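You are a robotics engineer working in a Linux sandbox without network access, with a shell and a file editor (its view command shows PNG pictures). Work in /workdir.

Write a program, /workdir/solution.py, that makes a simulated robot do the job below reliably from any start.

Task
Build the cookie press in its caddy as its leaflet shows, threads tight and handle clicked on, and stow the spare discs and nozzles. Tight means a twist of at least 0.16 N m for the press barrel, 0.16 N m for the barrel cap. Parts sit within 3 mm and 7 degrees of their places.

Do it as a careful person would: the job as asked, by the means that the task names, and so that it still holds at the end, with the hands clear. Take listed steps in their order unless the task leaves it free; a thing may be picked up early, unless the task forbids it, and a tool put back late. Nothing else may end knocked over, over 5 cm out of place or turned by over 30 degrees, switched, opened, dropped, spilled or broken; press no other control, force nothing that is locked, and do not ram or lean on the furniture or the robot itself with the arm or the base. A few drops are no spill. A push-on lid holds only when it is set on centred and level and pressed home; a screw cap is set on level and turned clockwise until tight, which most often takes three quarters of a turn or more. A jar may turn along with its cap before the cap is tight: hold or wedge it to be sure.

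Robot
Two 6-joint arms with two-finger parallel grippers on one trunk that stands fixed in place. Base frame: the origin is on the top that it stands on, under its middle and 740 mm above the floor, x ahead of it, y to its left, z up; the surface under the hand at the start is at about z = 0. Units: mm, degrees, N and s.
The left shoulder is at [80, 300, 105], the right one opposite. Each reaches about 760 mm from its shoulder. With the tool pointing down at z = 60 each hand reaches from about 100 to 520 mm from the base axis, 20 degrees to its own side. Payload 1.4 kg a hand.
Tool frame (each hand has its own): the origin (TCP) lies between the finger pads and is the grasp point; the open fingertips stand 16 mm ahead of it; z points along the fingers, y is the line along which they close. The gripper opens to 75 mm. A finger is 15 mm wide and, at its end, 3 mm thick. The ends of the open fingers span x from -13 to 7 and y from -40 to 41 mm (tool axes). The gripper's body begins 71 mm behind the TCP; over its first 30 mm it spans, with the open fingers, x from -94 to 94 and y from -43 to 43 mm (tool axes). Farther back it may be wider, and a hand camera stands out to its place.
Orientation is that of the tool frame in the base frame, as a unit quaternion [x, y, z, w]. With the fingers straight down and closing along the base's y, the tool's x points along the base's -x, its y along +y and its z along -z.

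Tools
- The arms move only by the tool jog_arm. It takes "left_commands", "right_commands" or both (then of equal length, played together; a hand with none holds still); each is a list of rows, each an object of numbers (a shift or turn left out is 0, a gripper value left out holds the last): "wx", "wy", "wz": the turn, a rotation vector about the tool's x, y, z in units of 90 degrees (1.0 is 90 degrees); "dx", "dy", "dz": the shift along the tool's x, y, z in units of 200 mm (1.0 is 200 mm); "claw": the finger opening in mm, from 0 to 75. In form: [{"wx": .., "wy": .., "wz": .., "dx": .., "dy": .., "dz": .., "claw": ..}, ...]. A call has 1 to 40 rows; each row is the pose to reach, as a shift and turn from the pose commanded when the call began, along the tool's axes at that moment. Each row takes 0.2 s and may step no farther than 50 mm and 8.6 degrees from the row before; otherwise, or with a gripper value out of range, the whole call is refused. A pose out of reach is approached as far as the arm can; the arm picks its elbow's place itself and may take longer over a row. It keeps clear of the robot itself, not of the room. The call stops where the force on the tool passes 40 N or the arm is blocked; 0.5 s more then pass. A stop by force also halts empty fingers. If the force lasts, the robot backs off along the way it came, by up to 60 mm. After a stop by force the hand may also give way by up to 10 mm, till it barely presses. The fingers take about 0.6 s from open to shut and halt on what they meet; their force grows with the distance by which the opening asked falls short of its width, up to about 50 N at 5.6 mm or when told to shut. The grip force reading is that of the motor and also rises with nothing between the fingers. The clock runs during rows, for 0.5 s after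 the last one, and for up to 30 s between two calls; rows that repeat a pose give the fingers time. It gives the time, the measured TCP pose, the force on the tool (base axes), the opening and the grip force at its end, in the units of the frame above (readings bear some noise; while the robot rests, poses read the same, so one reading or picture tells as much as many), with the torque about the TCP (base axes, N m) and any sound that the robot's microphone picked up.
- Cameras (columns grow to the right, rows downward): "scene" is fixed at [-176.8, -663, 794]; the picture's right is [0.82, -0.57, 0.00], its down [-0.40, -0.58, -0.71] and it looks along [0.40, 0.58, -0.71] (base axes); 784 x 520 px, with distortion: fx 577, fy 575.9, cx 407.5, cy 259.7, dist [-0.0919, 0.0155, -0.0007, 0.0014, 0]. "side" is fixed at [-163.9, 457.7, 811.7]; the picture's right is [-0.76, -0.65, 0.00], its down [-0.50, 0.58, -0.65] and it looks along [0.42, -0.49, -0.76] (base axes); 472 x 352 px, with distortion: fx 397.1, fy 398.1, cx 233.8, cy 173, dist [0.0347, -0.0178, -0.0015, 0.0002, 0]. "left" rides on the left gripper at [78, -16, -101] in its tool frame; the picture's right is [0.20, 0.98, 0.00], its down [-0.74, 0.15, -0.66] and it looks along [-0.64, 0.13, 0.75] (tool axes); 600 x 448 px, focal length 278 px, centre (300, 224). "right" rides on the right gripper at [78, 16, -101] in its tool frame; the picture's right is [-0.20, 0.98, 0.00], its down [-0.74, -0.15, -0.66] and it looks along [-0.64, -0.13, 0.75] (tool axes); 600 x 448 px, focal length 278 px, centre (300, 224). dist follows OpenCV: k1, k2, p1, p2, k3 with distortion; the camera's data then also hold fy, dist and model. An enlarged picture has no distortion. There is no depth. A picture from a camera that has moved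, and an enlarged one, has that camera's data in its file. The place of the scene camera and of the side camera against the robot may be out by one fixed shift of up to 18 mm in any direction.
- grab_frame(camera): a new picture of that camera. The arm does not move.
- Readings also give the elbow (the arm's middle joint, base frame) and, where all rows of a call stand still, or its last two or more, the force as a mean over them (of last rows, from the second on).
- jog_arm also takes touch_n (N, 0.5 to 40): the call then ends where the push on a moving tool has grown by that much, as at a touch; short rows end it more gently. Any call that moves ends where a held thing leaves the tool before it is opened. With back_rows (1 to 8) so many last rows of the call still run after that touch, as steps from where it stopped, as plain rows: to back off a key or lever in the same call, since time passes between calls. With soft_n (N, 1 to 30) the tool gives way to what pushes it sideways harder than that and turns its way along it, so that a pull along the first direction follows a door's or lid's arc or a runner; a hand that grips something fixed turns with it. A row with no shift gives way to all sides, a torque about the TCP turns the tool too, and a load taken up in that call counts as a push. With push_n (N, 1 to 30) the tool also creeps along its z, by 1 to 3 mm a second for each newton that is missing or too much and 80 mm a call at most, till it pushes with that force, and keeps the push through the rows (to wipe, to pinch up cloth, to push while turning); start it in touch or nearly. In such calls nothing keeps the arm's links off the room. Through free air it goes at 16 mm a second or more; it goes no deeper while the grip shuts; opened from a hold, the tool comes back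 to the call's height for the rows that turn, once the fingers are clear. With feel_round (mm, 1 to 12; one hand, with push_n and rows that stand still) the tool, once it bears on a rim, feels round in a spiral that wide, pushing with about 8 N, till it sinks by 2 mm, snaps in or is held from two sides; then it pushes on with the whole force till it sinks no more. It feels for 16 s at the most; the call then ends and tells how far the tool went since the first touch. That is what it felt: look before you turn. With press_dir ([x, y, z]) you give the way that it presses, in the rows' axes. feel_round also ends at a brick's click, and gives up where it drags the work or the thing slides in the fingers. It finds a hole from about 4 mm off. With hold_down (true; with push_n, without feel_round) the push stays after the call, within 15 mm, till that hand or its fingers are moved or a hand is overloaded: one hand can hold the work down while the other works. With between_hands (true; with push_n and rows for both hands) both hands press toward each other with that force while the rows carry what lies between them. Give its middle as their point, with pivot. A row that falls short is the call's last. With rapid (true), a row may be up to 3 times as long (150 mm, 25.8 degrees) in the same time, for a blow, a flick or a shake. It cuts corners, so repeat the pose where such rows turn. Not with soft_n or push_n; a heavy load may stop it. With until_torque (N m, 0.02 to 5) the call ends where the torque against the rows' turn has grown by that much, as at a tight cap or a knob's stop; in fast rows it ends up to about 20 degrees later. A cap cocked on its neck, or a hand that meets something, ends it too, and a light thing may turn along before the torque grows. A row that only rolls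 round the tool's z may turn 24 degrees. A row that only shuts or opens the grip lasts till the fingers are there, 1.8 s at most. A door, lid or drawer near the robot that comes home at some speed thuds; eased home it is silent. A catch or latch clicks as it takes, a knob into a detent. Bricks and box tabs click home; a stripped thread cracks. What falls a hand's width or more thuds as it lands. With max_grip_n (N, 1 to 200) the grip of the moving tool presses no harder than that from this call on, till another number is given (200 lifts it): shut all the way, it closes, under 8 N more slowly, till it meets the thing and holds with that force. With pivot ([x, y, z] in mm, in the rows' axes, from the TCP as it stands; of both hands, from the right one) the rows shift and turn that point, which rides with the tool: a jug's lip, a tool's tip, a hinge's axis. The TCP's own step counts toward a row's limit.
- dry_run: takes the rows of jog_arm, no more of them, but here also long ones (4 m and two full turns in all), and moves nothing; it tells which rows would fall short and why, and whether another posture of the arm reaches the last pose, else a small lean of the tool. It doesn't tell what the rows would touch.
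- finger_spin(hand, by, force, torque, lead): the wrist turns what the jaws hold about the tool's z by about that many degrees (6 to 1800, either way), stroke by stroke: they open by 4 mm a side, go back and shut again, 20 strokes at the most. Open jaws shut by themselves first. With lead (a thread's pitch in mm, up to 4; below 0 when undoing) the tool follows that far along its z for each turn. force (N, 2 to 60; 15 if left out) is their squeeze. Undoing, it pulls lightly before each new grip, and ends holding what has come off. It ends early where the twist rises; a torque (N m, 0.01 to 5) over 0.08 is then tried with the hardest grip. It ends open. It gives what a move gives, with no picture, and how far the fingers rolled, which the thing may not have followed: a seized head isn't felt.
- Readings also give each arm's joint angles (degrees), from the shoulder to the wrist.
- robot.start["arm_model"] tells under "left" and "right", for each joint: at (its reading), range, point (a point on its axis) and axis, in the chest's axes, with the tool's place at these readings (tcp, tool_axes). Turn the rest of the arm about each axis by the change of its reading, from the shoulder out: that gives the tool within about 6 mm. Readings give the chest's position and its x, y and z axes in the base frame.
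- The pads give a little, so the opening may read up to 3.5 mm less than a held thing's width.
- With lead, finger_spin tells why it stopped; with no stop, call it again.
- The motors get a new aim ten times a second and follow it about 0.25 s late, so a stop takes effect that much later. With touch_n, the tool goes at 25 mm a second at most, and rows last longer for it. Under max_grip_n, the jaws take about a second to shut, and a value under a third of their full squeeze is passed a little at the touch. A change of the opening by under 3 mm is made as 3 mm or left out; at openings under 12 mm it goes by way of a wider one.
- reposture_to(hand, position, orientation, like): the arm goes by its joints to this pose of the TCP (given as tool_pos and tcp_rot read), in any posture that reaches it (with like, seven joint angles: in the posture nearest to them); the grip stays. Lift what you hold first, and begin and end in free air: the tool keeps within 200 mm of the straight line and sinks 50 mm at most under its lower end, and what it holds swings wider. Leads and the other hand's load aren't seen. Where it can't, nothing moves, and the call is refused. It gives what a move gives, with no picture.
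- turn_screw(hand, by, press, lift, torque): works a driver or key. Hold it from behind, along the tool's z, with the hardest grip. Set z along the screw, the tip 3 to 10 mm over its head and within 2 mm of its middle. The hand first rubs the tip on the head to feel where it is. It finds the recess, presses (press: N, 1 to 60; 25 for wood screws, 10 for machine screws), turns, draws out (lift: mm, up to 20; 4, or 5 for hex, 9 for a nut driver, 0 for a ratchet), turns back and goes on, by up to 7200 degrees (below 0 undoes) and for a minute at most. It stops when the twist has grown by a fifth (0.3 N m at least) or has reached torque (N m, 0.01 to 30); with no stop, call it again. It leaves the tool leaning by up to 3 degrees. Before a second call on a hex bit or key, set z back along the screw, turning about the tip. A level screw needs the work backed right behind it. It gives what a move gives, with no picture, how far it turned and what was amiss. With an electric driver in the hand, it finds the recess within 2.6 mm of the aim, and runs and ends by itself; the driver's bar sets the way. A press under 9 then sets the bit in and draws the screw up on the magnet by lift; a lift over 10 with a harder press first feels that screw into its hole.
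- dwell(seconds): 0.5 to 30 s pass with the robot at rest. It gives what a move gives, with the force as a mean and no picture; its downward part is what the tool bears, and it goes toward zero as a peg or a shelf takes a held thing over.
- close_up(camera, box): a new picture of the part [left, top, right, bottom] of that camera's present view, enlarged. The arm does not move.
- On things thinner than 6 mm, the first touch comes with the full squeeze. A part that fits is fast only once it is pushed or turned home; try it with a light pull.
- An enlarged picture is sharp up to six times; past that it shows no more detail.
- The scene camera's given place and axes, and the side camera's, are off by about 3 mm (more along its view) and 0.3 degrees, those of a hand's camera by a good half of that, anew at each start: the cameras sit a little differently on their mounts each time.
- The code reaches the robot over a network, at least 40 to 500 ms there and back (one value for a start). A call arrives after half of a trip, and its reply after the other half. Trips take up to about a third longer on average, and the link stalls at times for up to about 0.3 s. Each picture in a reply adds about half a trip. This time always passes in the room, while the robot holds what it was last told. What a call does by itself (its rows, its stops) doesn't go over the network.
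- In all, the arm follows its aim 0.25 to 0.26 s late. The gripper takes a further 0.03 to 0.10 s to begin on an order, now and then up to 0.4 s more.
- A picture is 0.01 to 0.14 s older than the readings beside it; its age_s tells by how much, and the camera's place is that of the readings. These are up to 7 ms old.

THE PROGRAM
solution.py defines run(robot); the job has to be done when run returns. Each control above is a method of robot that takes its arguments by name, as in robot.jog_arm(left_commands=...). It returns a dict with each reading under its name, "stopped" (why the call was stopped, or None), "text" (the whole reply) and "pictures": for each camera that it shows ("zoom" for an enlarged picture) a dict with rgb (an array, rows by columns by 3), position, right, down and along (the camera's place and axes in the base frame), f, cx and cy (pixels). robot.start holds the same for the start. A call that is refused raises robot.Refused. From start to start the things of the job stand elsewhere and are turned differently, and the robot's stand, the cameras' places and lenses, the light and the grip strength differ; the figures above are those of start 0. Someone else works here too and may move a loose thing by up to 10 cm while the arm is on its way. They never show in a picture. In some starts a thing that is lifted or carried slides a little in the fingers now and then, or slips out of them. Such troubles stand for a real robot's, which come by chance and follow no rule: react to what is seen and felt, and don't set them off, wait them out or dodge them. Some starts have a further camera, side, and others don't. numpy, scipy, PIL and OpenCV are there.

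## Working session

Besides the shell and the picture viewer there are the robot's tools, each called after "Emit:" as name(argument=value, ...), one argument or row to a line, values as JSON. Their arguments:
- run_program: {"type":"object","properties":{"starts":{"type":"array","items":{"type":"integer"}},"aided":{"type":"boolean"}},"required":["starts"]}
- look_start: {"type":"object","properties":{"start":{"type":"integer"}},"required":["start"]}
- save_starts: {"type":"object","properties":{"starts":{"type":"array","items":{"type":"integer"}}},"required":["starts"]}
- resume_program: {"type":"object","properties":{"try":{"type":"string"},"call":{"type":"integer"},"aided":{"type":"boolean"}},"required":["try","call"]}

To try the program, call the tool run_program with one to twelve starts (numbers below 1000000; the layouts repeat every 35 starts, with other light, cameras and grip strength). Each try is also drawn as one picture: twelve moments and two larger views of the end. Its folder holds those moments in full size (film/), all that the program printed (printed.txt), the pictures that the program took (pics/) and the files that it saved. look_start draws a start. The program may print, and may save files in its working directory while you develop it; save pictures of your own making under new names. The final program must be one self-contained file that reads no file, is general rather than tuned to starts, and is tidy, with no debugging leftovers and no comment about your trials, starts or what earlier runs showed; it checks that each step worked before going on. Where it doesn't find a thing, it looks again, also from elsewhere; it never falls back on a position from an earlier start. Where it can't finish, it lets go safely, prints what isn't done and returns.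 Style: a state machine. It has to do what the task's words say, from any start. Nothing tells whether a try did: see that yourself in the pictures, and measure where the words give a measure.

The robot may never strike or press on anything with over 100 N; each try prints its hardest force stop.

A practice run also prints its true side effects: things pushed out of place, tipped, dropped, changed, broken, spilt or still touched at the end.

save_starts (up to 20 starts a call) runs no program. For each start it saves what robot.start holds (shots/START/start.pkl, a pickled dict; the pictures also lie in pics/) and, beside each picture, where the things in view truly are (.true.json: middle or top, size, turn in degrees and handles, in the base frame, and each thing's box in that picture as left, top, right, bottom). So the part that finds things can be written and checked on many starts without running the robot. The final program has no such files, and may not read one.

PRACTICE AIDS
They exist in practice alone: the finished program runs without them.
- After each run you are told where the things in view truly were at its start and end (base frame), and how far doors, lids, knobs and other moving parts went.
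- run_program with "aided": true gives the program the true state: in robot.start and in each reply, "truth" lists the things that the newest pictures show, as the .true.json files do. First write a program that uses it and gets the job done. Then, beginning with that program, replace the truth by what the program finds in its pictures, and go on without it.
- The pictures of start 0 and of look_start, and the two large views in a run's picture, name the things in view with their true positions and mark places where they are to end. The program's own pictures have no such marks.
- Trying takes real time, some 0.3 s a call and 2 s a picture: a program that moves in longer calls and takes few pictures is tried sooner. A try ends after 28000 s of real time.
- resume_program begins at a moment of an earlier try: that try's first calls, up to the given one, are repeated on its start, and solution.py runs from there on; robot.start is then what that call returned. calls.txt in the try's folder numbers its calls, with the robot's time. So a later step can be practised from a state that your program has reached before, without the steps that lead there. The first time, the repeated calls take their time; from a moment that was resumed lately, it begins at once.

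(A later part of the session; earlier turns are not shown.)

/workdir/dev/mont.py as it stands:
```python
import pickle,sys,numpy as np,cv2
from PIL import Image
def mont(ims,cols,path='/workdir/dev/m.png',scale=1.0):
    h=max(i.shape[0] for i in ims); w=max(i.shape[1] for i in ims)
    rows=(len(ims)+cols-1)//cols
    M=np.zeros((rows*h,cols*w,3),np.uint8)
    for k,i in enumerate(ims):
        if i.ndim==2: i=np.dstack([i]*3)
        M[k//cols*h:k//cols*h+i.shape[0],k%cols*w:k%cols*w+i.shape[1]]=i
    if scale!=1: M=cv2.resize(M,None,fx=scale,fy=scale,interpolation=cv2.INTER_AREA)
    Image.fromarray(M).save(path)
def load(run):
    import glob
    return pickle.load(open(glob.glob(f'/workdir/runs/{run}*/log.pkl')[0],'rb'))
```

```bash
cd /workdir/runs/011_start3; ls | head -50 | tr '\n' ' '; head -52 printed.txt; cat > /workdir/dev/dm.py <<'EOF'
import sys,glob,numpy as np
from PIL import Image
from mont import mont
d=glob.glob(f'/workdir/runs/{sys.argv[1]}*')[0]; ims=[np.array(Image.open(f'{d}/d{int(i):03d}.jpg')) for i in sys.argv[2:]]
mont(ims,3 if len(ims)>4 else 2,scale=0.85 if len(ims)>4 else 1)
EOF
cd /workdir/dev; python dm.py 011 1 2 12 13 14 15 17 26 27
```

```text
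calls.txt d000.jpg d001.jpg d002.jpg d003.jpg d004.jpg d005.jpg d006.jpg d007.jpg d008.jpg d009.jpg d010.jpg d011.jpg d012.jpg d013.jpg d014.jpg d015.jpg d016.jpg d017.jpg d018.jpg d019.jpg d020.jpg d021.jpg d022.jpg d023.jpg d024.jpg d025.jpg d026.jpg d027.jpg film film.png pics printed.txt solution.py cal left [ 86.  -1.  93.  74. 128. -81.] [11.1 18.   0.2  2.2 -0.9  0.5] 0.7 True
cal left [72. -1. 81. 79. 99. 37.] [-2.5  3.9 -1.6  0.5  0.4  0.3] 0.79 True
cal left [ 28. -35. 119.  48.  58.  55.] [-1.3 -2.3  0.3 -0.1 -0.2 -0. ] 0.75 True
cal left [  -9.  -26.  100.   78.   50. -109.] [ 1.   0.7  1.  -0.  -0.4  0.2] 0.7 True
cal left [18.  6. 73. 66. 47. 81.] [-0.4 -1.7  3.3  0.  -0.6 -0.1] 0.63 True
[ 0.1  0.3 -0.5 -2.3 -0.6 -0.4  0.   0.1  0.   0.4  1.3  0.  -0.2  0.1  0.1  0.  -1.2 -0.  -0.5 -0.3  0.   0.1 -0.1  0. ]
cal right [ 25. -13.  91.  79.  62.  29.] [-17.5  -5.5  -5.6  -0.5   2.1  -1.3] 0.68 True
cal right [ 94. -20.  97.  75. 125.  63.] [ 3.5  1.8  3.6  0.8 -0.2  0.1] 0.79 True
cal right [  61.  -13.   91.   67.   99. -103.] [ 0.2 -2.2  0.5  0.   0.  -0.3] 0.66 True
cal right [ 47.  10.  69.  66.  87. 100.] [-0.6 -0.5  0.4 -0.3  0.1 -0.2] 0.7 True
cal right [ 112.  -25.   98.   80.  132. -101.] [-2.3  0.2 -1.5 -0.1  0.1  0.2] 0.7 True
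[-0.5  0.6 -0.3 -1.7 -0.5 -1.9  0.   0.1  0.1  0.5  1.2 -0.   0.3 -0.5 -0.2  0.1 -1.4 -0.  -0.  -0.3 -0.1  0.1  0.1 -0. ]
pick green left 90 [ 8.8 -4.2 -1.8 -0.   0.1 -0.4] 0.57
   grip 3.1 51.2 [ 0.2  0.  -0.7 -0.1  0.2 -0.3] [ 0.3 -0.1 -0.1]
   caddy [-0.7 -0.6 -0.2  0.1 -0.1 -0.2] 0.71
   inhand [-0.   0.4 -1.6  0.7  0.   0.1] 0.49
   caddy [ 0.1  0.1  0.  -0.  -0.1  0. ] 0.7
   inhand [-0.9  0.2  0.5  0.2  0.1 -0.1] 0.36
   settled [ 0.2 -0.2 -0.2 -0.2 -0.3 -0. ]
   down 3 [-0.2 -0.6  5.1 -0.6 -0.9 -0. ] [ 0.9 -0.2  0.6] [0. 0. 0.] []
   down -5 [ 0.3 -0.3 -2.1 -0.6 -0.9 -0. ] [-0.3 -0.3 -1.1] [0.  0.1 0.1] []
   verify [-1.6  4.1  5.2  0.  -0.6 -0.9] 0.48 0.61 local [-122.1   22.4   39.3]
   TRUTH green [-117.   23.   34.] tilt 92 yaw -89.0 caddy [291.0, -5.0, 14.0] -90.0 {}
pick purple left 90 [10.7 -0.9 -0.4 -0.   0.   0.2] 0.44
   grip 3.1 51.1 [ 1.  -0.9 -0.5 -0.2  0.   0.1] [ 0.8 -0.2  0.9]
   caddy [-0.9 -0.9 -0.8 -0.  -0.4 -0.2] 0.58
   inhand [-1.1  0.1 -0.9  0.2  0.   0.2] 0.42
   caddy [ 0.2 -0.5 -0.3  0.1 -0.3 -0. ] 0.59
   inhand [-0.4  0.1 -0.4  0.1 -0.   0.2] 0.37
   settled [-0.4  0.2 -0.9  0.   0.1 -0.2]
   down 3 [ 0.5  0.6  3.9 -0.   0.  -0.2] [0.1 0.2 0.8] [0. 0. 0.] []
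   down -5 [-0.5 -0.6 -0.2 -0.   0.  -0.4] [ 1.2 -0.1  6. ] [ 0.   0.1 -0. ] []
   verify [-1.6  1.3 -2.9 -0.  -1.9  0.5] 0.51 0.62 local [-65.3 -21.6  31.1]
   TRUTH purple [-62. -21.  34.] tilt 94 yaw -89.0 caddy [291.0, -5.0, 14.0] -90.0 {}
pick nozzle left 10 [ 9.8 -1.4  0.5 -0.2  0.   0. ] 0.77
   grip 20.5 51.3 [ 1.1  0.4 -1.   0.1  0.2 -0.2] [0.4 0.1 0.1]
   caddy [-1.4 -0.8 -1.2 -0.2 -0.1 -0.2] 0.79
   inhand [-0.1  0.4 -0.2  0.3  0.8 -0.1] 0.74
   caddy [ 0.4 -0.1  0.4  0.   0.1 -0. ] 0.76
   inhand [ 0.2  0.   0.1  0.   0.5 -0. ] 0.74
   settled [ 0.2 -0.1 -0.3 -0.1  0.1  0. ]
   down 3 [ 0.4 -0.2  5.1 -0.4 -0.1  0. ] [ 0.9 -1.   1. ] [-0. -0. -0.] []
   down -5 [ 0.1 -0.7 -0.3 -0.5 -0.2  0. ] [ 1.5 -0.9  2.3] [ 0.   0.1 -0. ] []
   verify [ 0.3 -0.1  0.3  0.3 -0.3 -0. ] 0.8 0.78 local [66.1 24.3 14.3]
pick ring left 30 [ 3.6 -2.  -1.8  0.1  0.3 -1.4] 0.64
   grip 51.1 50.9 [-0.1  1.  -3.2  0.4 -0.2  0. ] [ 0.3 -0.8  0.4]
   caddy [ 0.8 -2.  -0.8  0.1 -1.7  0.1] 0.48
   inhand [-2.1  0.3 -2.3  0.2  3.2  0.1] 0.46
   caddy [ 1.  -0.8 -0.1 -0.1  0.4 -0.2] 0.55
   inhand [-0.4  0.1 -1.7 -0.5 -2.6 -0. ] 0.5
   settled [-0.4 -0.8 -1.1  0.  -0.2 -0.2]
   down 3 [-0.5  0.1  8.9  0.  -0.1 -0. ] [0.3 1.9 6.9] [-0.2  0.1 -0.1] []
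```

View /workdir/dev/m.png

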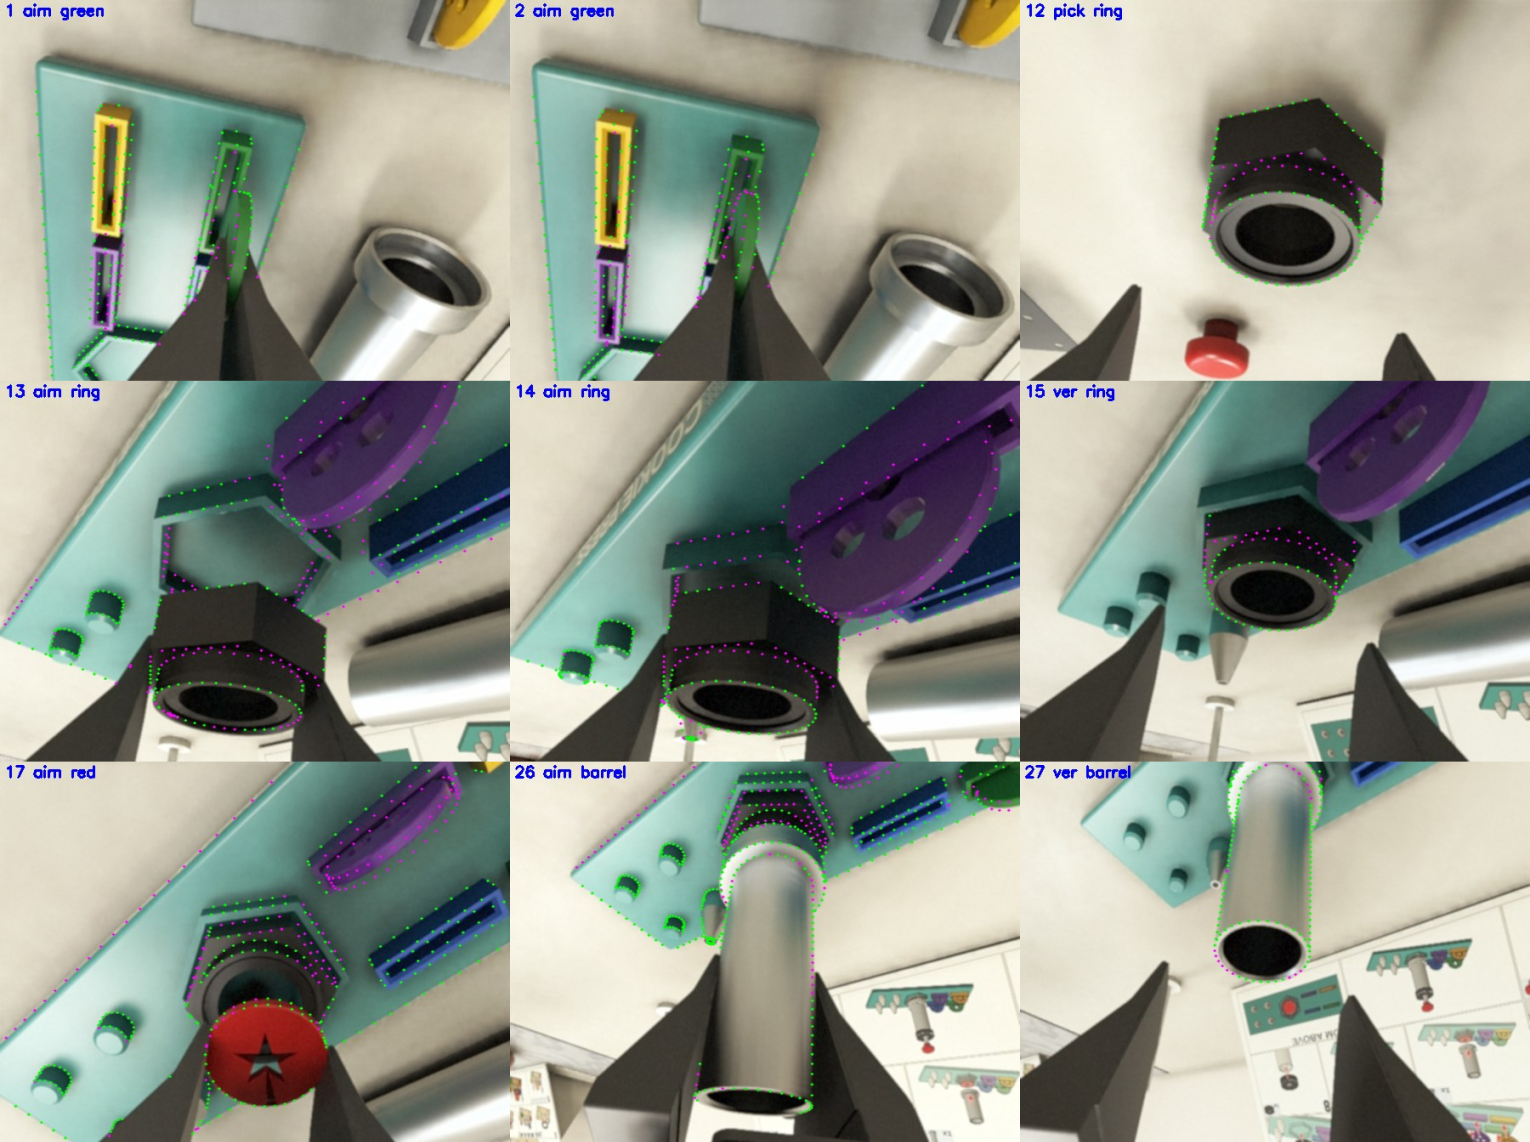

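```bash
cd /workdir; ls; wc -l src/*.py dev/*.py; cat src/a_geom.py src/b_vision.py
```

```text
dev
pics
runs
shots
solution.py
src
start0
    89 src/a_geom.py
   284 src/b_vision.py
   135 src/c_shapes.py
   250 src/d_arm.py
   190 src/e_world.py
   106 src/f_plan.py
   114 src/g_sight.py
    81 dev/base.py
    53 dev/cad.py
    27 dev/cal.py
    33 dev/cal2.py
    39 dev/cal3.py
    34 dev/dims.py
     5 dev/dm.py
    22 dev/e1.py
    25 dev/e2.py
    25 dev/e3.py
    33 dev/e4.py
     9 dev/e5.py
    26 dev/fake.py
    17 dev/kin.py
    16 dev/lay.py
    14 dev/mont.py
    60 dev/parts.py
    11 dev/pnp.py
    86 dev/proto.py
  1168 dev/sol.py
    15 dev/t.py
    23 dev/t_dr.py
    23 dev/t_fi.py
    11 dev/t_k.py
    16 dev/t_plan.py
    22 dev/t_sp.py
    35 dev/util.py
   115 dev/vis.py
    62 dev/vis0.py
    28 dev/x1.py
     7 dev/x2.py
  3309 total
"""Builds the cookie press in its caddy and stows the spare discs and nozzles.

Lengths are in mm, angles in degrees and poses are 4 x 4 matrices in the base frame.
Things are found by fitting their edges in the pictures; the job itself is the state
machine in class Job at the end of this file.
"""
from collections import namedtuple

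import cv2
import numpy as np
from scipy import ndimage
from scipy.sparse.csgraph import dijkstra
from scipy.spatial import ConvexHull
from scipy.spatial.transform import Rotation

# ---------------------------------------------------------------- poses

X, Y, Z = 0, 1, 2


def shift(x=0.0, y=0.0, z=0.0):
    offset = np.stack(np.broadcast_arrays(x, y, z), -1)
    pose = np.tile(np.eye(4), offset.shape[:-1] + (1, 1))
    pose[..., :3, 3] = offset
    return pose


def turn(axis, angle):
    angle = np.radians(angle)
    a, b = (axis + 1) % 3, (axis + 2) % 3
    pose = np.tile(np.eye(4), np.shape(angle) + (1, 1))
    pose[..., a, a] = pose[..., b, b] = np.cos(angle)
    pose[..., b, a], pose[..., a, b] = np.sin(angle), -np.sin(angle)
    return pose


def frame(axes, origin):
    pose = np.eye(4)
    left, _, right = np.linalg.svd(axes)
    pose[:3, :3], pose[:3, 3] = left @ right, origin
    return pose


def invert(pose):
    return np.linalg.inv(pose)


def carry(pose, points):
    """The points of a frame, told in the frame that the pose is given in."""
    return np.asarray(points, float) @ np.swapaxes(pose[..., :3, :3], -1, -2) + pose[..., None, :3, 3]


def nudge(pose, twist):
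    """Shifts the pose by twist[:3] and turns it about its origin by twist[3:]."""
    moved = pose.copy()
    moved[:3, :3] = Rotation.from_rotvec(np.radians(twist[3:])).as_matrix() @ pose[:3, :3]
    moved[:3, 3] += twist[:3]
    return moved


def twist_between(start, end):
    spin = Rotation.from_matrix(end[:3, :3] @ start[:3, :3].T).as_rotvec()
    return np.r_[end[:3, 3] - start[:3, 3], np.degrees(spin)]


def length(vector):
    return np.linalg.norm(vector, axis=-1)


def unit(vector):
    return vector / np.maximum(length(vector), 1e-9)[..., None]


def angle_between(a, b):
    return np.degrees(np.arccos(np.clip((unit(a) * unit(b)).sum(-1), -1, 1)))


def heading(vector):
    return np.degrees(np.arctan2(vector[..., 1], vector[..., 0]))


def wrap(angle, period=360.0):
    return (angle + period / 2) % period - period / 2


def grid(*axes):
    return np.stack(np.meshgrid(*axes, indexing='ij'), -1).reshape(-1, len(axes))


# ---------------------------------------------------------------- pictures and edge fitting

PAINTS = {
    'table': (180, 180, 180), 'teal': (68, 152, 155), 'green': (42, 125, 50), 'blue': (38, 85, 205),
    'yellow': (222, 190, 42), 'purple': (120, 55, 190), 'red': (190, 30, 32), 'black': (45, 45, 50),
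    'slate': (125, 132, 145), 'grey': (140, 140, 140), 'white': (230, 230, 230), 'steel': (150, 150, 150),
}
PAINT_NAMES = list(PAINTS)
PAINT_RGB = np.array(list(PAINTS.values()), float)
GLOSSY = np.isin(PAINT_NAMES, ('grey', 'white', 'steel'))

Fit = namedtuple('Fit', 'pose match spread')


def tones(rgb):
    """Two hue channels and one of brightness, none of which depends on the exposure."""
    red, green, blue = np.moveaxis(rgb, -1, 0)
    total = red + green + blue + 30
    return np.stack([(red - green) / total, 0.58 * (2 * blue - red - green) / total,
                     0.25 * np.log(total)], -1).astype(np.float32)


class View:
    """A picture and the true pose of its camera."""

    def __init__(self, picture, pose):
        self.pose, self.eye = pose, pose[:3, 3]
        self.rgb = cv2.GaussianBlur(picture['rgb'].astype(np.float32), (0, 0), 0.7)
        self.tones = tones(self.rgb)
        self.size = np.array(self.rgb.shape[1::-1])
        self.focal = np.array([picture['f'], picture.get('fy', picture['f'])])
        self.centre = np.array([picture['cx'], picture['cy']]) - 0.5
        self.distortion = np.array(picture.get('dist', np.zeros(5)), float)
        self.slopes = {}

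    def project(self, points):
        local = (points - self.eye) @ self.pose[:3, :3]
        flat = np.clip(local[..., :2] / np.maximum(local[..., 2:], 1e-3), -1.5, 1.5)
        if self.distortion.any():
            k1, k2, p1, p2, k3 = self.distortion
            x, y, r2 = flat[..., 0], flat[..., 1], (flat * flat).sum(-1)
            gain = np.maximum(1 + r2 * (k1 + r2 * (k2 + r2 * k3)), 0.7)
            flat = np.stack([x * gain + 2 * p1 * x * y + p2 * (r2 + 2 * x * x),
                             y * gain + 2 * p2 * x * y + p1 * (r2 + 2 * y * y)], -1)
        return flat * self.focal + self.centre

    def rays(self, pixels):
        flat = ((np.asarray(pixels, float) - self.centre) / self.focal).reshape(-1, 1, 2)
        flat = cv2.undistortPoints(flat, np.eye(3), self.distortion)[:, 0]
        return unit(np.c_[flat, np.ones(len(flat))] @ self.pose[:3, :3].T)

    def at_height(self, pixels, height):
        rays = self.rays(pixels)
        return self.eye + rays * ((height - self.eye[2]) / np.minimum(rays[:, 2:], -0.02))

    def holds(self, pixels, border=3):
        return ((pixels > border) & (pixels < self.size - 1 - border)).all(-1)

    def scale(self, point):
        """Pixels to the millimetre at that point."""
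        return self.focal[0] / max((point - self.eye) @ self.pose[:3, 2], 30)

    def pick(self, image, pixels):
        spot = np.clip(pixels.round().astype(int), 0, self.size - 1)
        return image[spot[..., 1], spot[..., 0]]

    def slope(self, blur):
        if blur not in self.slopes:
            soft = cv2.GaussianBlur(self.tones, (0, 0), blur)
            slope = np.dstack([cv2.Sobel(soft, -1, 1, 0), cv2.Sobel(soft, -1, 0, 1)]) * (blur / 8)
            slope /= length(slope)[..., None] + 0.006
            slope[[0, -1]] = slope[:, [0, -1]] = 0
            self.slopes[blur] = slope
        return self.slopes[blur]


class Shape:
    """Edges to look for, convex solids that hide them and blocks for the arms to keep off."""

    def __init__(self):
        self.points, self.tangents, self.cones, self.solids, self.blocks = [], [], [], [], []
        self.corners = np.zeros((0, 3))

    def line(self, start, end, step=6.0):
        count = max(int(length(end - start) / step), 1)
        self.points.append(start + (end - start) * np.linspace(0, 1, count + 2)[1:-1, None])
        self.tangents.append(np.tile(unit(end - start), (count, 1)))

    def loop(self, corners, step=6.0):
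        for start, end in zip(corners, np.roll(corners, 1, 0)):
            self.line(start, end, step)

    def circle(self, radius, z, x=0.0, y=0.0):
        points = polygon(radius, z, int(10 + 1.2 * radius))
        self.points.append(points + [x, y, 0])
        self.tangents.append(np.cross([0, 0, 1], points) / radius)

    def cone(self, start, end, radii, step=4.0):
        """A round body, whose outline depends on where it is seen from."""
        start, end = np.array(start, float), np.array(end, float)
        self.cones.append((start, end, radii, max(int(length(end - start) / step), 2)))

    def solid(self, corners, paint):
        middle = corners.mean(0)
        faces = np.unique(ConvexHull(corners).equations.round(4), axis=0)
        self.solids.append((faces, middle, length(corners - middle).max(), PAINT_NAMES.index(paint)))
        self.enclose(corners)

    def enclose(self, corners):
        self.corners = np.vstack([self.corners, corners])
        self.low, self.high = self.corners.min(0), self.corners.max(0)
        self.middle, self.reach = (self.low + self.high) / 2, length(self.high - self.low) / 2

    def block(self, bottom, top, radius=0.0, half=(0.0, 0.0), at=(0.0, 0.0)):
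        self.blocks.append((*at, (bottom + top) / 2, *half, (top - bottom) / 2, radius))

    def lathe(self, profile, paint, rims=None, x=0.0, y=0.0):
        """A convex turned body from its (radius, z) pairs."""
        for radius, z in profile if rims is None else [profile[i] for i in rims]:
            self.circle(radius, z, x, y)
        for (r0, z0), (r1, z1) in zip(profile, profile[1:]):
            self.cone((x, y, z0), (x, y, z1), (r0, r1))
        self.solid(np.vstack([polygon(r, z, 28) + [x, y, 0] for r, z in profile]), paint)

    def walls(self, loops, paint):
        """A closed wall whose cross section runs through the corners of the loops."""
        for i in range(len(loops[0])):
            self.solid(np.vstack([loop[[i - 1, i]] for loop in loops]), paint)

    def include(self, other, pose):
        self.points += [carry(pose, points) for points in other.points]
        self.tangents += [tangents @ pose[:3, :3].T for tangents in other.tangents]
        self.cones += [(*carry(pose, [start, end]), radii, count) for start, end, radii, count in other.cones]
        self.solids += [(faces @ invert(pose), carry(pose, [middle])[0], radius, paint)
                        for faces, middle, radius, paint in other.solids]
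        self.enclose(carry(pose, other.corners))

    def edges(self, eye):
        points, tangents = list(self.points), list(self.tangents)
        for start, end, (r0, r1), count in self.cones:
            axis = unit(end - start)
            along = (eye - start) @ axis
            out = eye - start - along * axis
            cosine = (r0 + (r1 - r0) * along / length(end - start)) / max(length(out), 1e-9)
            for side in (1, -1) if abs(cosine) < 1 else ():
                spoke = cosine * unit(out) + side * np.sqrt(1 - cosine ** 2) * np.cross(axis, unit(out))
                a, b = start + r0 * spoke, end + r1 * spoke
                points.append(a + (b - a) * np.linspace(0, 1, count + 2)[1:-1, None])
                tangents.append(np.tile(unit(b - a), (count, 1)))
        return np.vstack(points), np.vstack(tangents)

    def distance(self, points):
        """Signed distance of points (in the shape's frame) from its blocks."""
        blocks = np.array(self.blocks)
        off = np.abs(points[..., None, :] - blocks[:, :3]) - blocks[:, 3:6]
        across = length(np.maximum(off[..., :2], 0)) + np.minimum(off[..., :2].max(-1), 0) - blocks[:, 6]
        outside = np.hypot(np.maximum(across, 0), np.maximum(off[..., 2], 0))
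        return (outside + np.minimum(np.maximum(across, off[..., 2]), 0)).min(-1)


def polygon(radius, z, count, phase=0.0):
    angles = np.radians(phase + np.arange(count) * 360 / count)
    return np.c_[radius * np.cos(angles), radius * np.sin(angles), np.full(count, z)]


def hexagon(apothem, z):
    return polygon(apothem / np.cos(np.pi / 6), z, 6, 30)


def rectangle(half_x, half_y, z, x=0.0, y=0.0):
    return np.array([[-1, -1, 0], [1, -1, 0], [1, 1, 0], [-1, 1, 0]]) * [half_x, half_y, 0] + [x, y, float(z)]


def cast(scene, eye, rays):
    """How far unit rays go in a scene of (shape, pose), and the paint and light where they end."""
    far, paint, light = np.full(len(rays), np.inf), np.zeros(len(rays), int), np.ones(len(rays))
    for shape, pose in scene:
        origin, local = (eye - pose[:3, 3]) @ pose[:3, :3], rays @ pose[:3, :3]
        to_middle = shape.middle - origin
        if not (to_middle @ to_middle - (local @ to_middle) ** 2 < shape.reach ** 2).any():
            continue
        for faces, middle, radius, coat in shape.solids:
            to_middle = middle - origin
            near = np.flatnonzero(to_middle @ to_middle - (local @ to_middle) ** 2 < radius ** 2)
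            if not len(near):
                continue
            slant = local[near] @ faces[:, :3].T
            depth = -(faces[:, :3] @ origin + faces[:, 3]) / np.where(np.abs(slant) < 1e-9, 1e-9, slant)
            inward = np.where(slant <= -1e-9, depth, -1e9)
            enter, leave = inward.max(1), np.where(slant > -1e-9, depth, 1e9).min(1)
            hit = (enter > 0) & (enter < leave) & (enter < far[near])
            upward = faces[inward[hit].argmax(1), :3] @ pose[2, :3]
            near = near[hit]
            far[near], paint[near], light[near] = enter[hit], coat, 0.5 + 0.5 * np.clip(upward, 0, 1)
    return far, paint, light


def outline(shape, pose, view, scene):
    """The shape's edge points that the view should show, with their normals and changes of tone."""
    points, tangents = shape.edges((view.eye - pose[:3, 3]) @ pose[:3, :3])
    pixels = view.project(carry(pose, points))
    framed = view.holds(pixels)
    points, tangents, pixels = points[framed], tangents[framed] @ pose[:3, :3].T, pixels[framed]
    places = carry(pose, points)
    rays, depth = unit(places - view.eye), length(places - view.eye)
    aside = unit(np.cross(rays, tangents))
    step = np.maximum(1.2 / view.focal[0], 0.3 / depth)
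    probes = unit(np.vstack([rays - step[:, None] * aside, rays + step[:, None] * aside]))
    far, paint, light = cast([(shape, pose)] + scene, view.eye, probes)
    before, after = tones(PAINT_RGB[paint] * light[:, None]).reshape(2, -1, 3)
    glossy = GLOSSY[paint].reshape(2, -1).any(0)
    normals = unit(view.project(places + 0.1 * tangents) - pixels) @ [[0, 1], [-1, 0]]
    normals *= np.sign(((view.project(places + 0.1 * aside) - pixels) * normals).sum(1))[:, None]
    shown = far.reshape(2, -1).max(0) > depth * (1 - 2 * step) - 1.5
    shown &= glossy | (length(after - before) > 0.05)
    change = np.where(glossy[:, None], 0, unit(after - before))
    return points[shown], normals[shown], change[shown]


def nearest_edges(view, pixels, normals, change, width):
    """For each point the way along its normal to a fitting edge, and how sure that edge is."""
    span = int(np.ceil(2.5 * width))
    across = pixels[:, None] + np.arange(-span - 2, span + 3)[:, None] * normals[:, None]
    along = (normals @ [[0, 1], [-1, 0]])[:, None]
    rgb, tone = (np.mean([cv2.remap(image, (across + k * along).astype(np.float32), None, cv2.INTER_LINEAR,
                                    borderMode=cv2.BORDER_REPLICATE) for k in (-1.5, 0, 1.5)], 0)
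                 for image in (view.rgb, view.tones))
    steep = length(rgb[:, 2:] - rgb[:, :-2]) / 2
    left, mid, right = steep[:, :-2], steep[:, 1:-1], steep[:, 2:]
    peak = np.clip(0.5 * (left - right) / np.minimum(left - 2 * mid + right, -1e-6), -1, 1)
    offsets = np.arange(-span, span + 1) + peak
    agree = np.clip((unit(tone[:, 4:] - tone[:, :-4]) * change[:, None]).sum(-1), 0, 1) ** 3
    weight = ((mid >= left) & (mid > right)) * np.where(change.any(1)[:, None], agree, 1)
    weight = weight * mid ** 2 / (mid ** 2 + 36) * np.exp(-0.5 * (offsets / width) ** 2)
    total = weight.sum(1) + 1e-9
    return (weight * offsets).sum(1) / total, total / (total + 0.15)


def slide(shape, pose, view, scene, reach):
    """Slides the shape across the view to where its edges fit best; gives the score and the pose."""
    points, normals, change = outline(shape, pose, view, scene)
    if len(points) < 10:
        return -1.0, pose
    some = slice(None, None, max(1, len(points) // 120))
    places, normals, change = carry(pose, points[some]), normals[some], change[some]
    scale = view.scale(places.mean(0))
    step = max(1.5, reach * scale / 16)
    steps = np.arange(-16, 17) * step
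    moves = grid(steps, steps)
    moves = moves[length(moves) <= reach * scale + 1]
    slope = view.pick(view.slope(round(1.6 * step) / 2), view.project(places) + moves[:, None])
    across = slope[..., :3] * normals[:, :1] + slope[..., 3:] * normals[:, 1:]
    along = slope[..., 3:] * normals[:, :1] - slope[..., :3] * normals[:, 1:]
    fitting = np.where(change.any(-1), np.maximum((across * change).sum(-1), 0) ** 2, (across ** 2).sum(-1))
    score = (fitting - 0.5 * (along ** 2).sum(-1)).mean(1)
    return score.max(), shift(*view.pose[:3, :2] @ moves[score.argmax()] / scale) @ pose


def align(shape, start, views, scene, prior, leeway, axes=np.eye(3), widths=(7, 5, 3.5, 2.5, 1.7, 1.2, 1.0)):
    """Draws the shape onto its edges; leeway is how far the prior pose may be out, along and about the axes."""
    to_axes = np.kron(np.eye(2), axes.T) / np.asarray(leeway, float)[:, None]
    stiffness, pose = to_axes.T @ to_axes, start
    for width in widths:
        outlines = [(view, outline(shape, pose, view, scene)) for view in views]
        outlines = [(view, edges) for view, edges in outlines if len(edges[0])]
        if sum(len(edges[0]) for _, edges in outlines) < 12:
            return Fit(start, 0.0, invert(stiffness))
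        for _ in range(3):
            normal, pull, sureness = stiffness, stiffness @ twist_between(pose, prior), []
            for view, (points, normals, change) in outlines:
                places = carry(pose, points)
                pixels = view.project(places)
                offsets, sure = nearest_edges(view, pixels, normals, change, width)
                by_shift = np.stack([((view.project(places + 0.1 * way) - pixels) * normals).sum(1) * 10
                                     for way in np.eye(3)], 1)
                slopes = np.c_[by_shift, np.radians(np.cross(places - pose[:3, 3], by_shift))]
                weight = sure / (0.5 * width + 1.0) ** 2
                normal = normal + slopes.T @ (slopes * weight[:, None])
                pull = pull + slopes.T @ (weight * offsets)
                sureness.append(sure)
            pose = nudge(pose, np.linalg.solve(normal, pull))
    return Fit(pose, np.concatenate(sureness).mean(), invert(normal))
```

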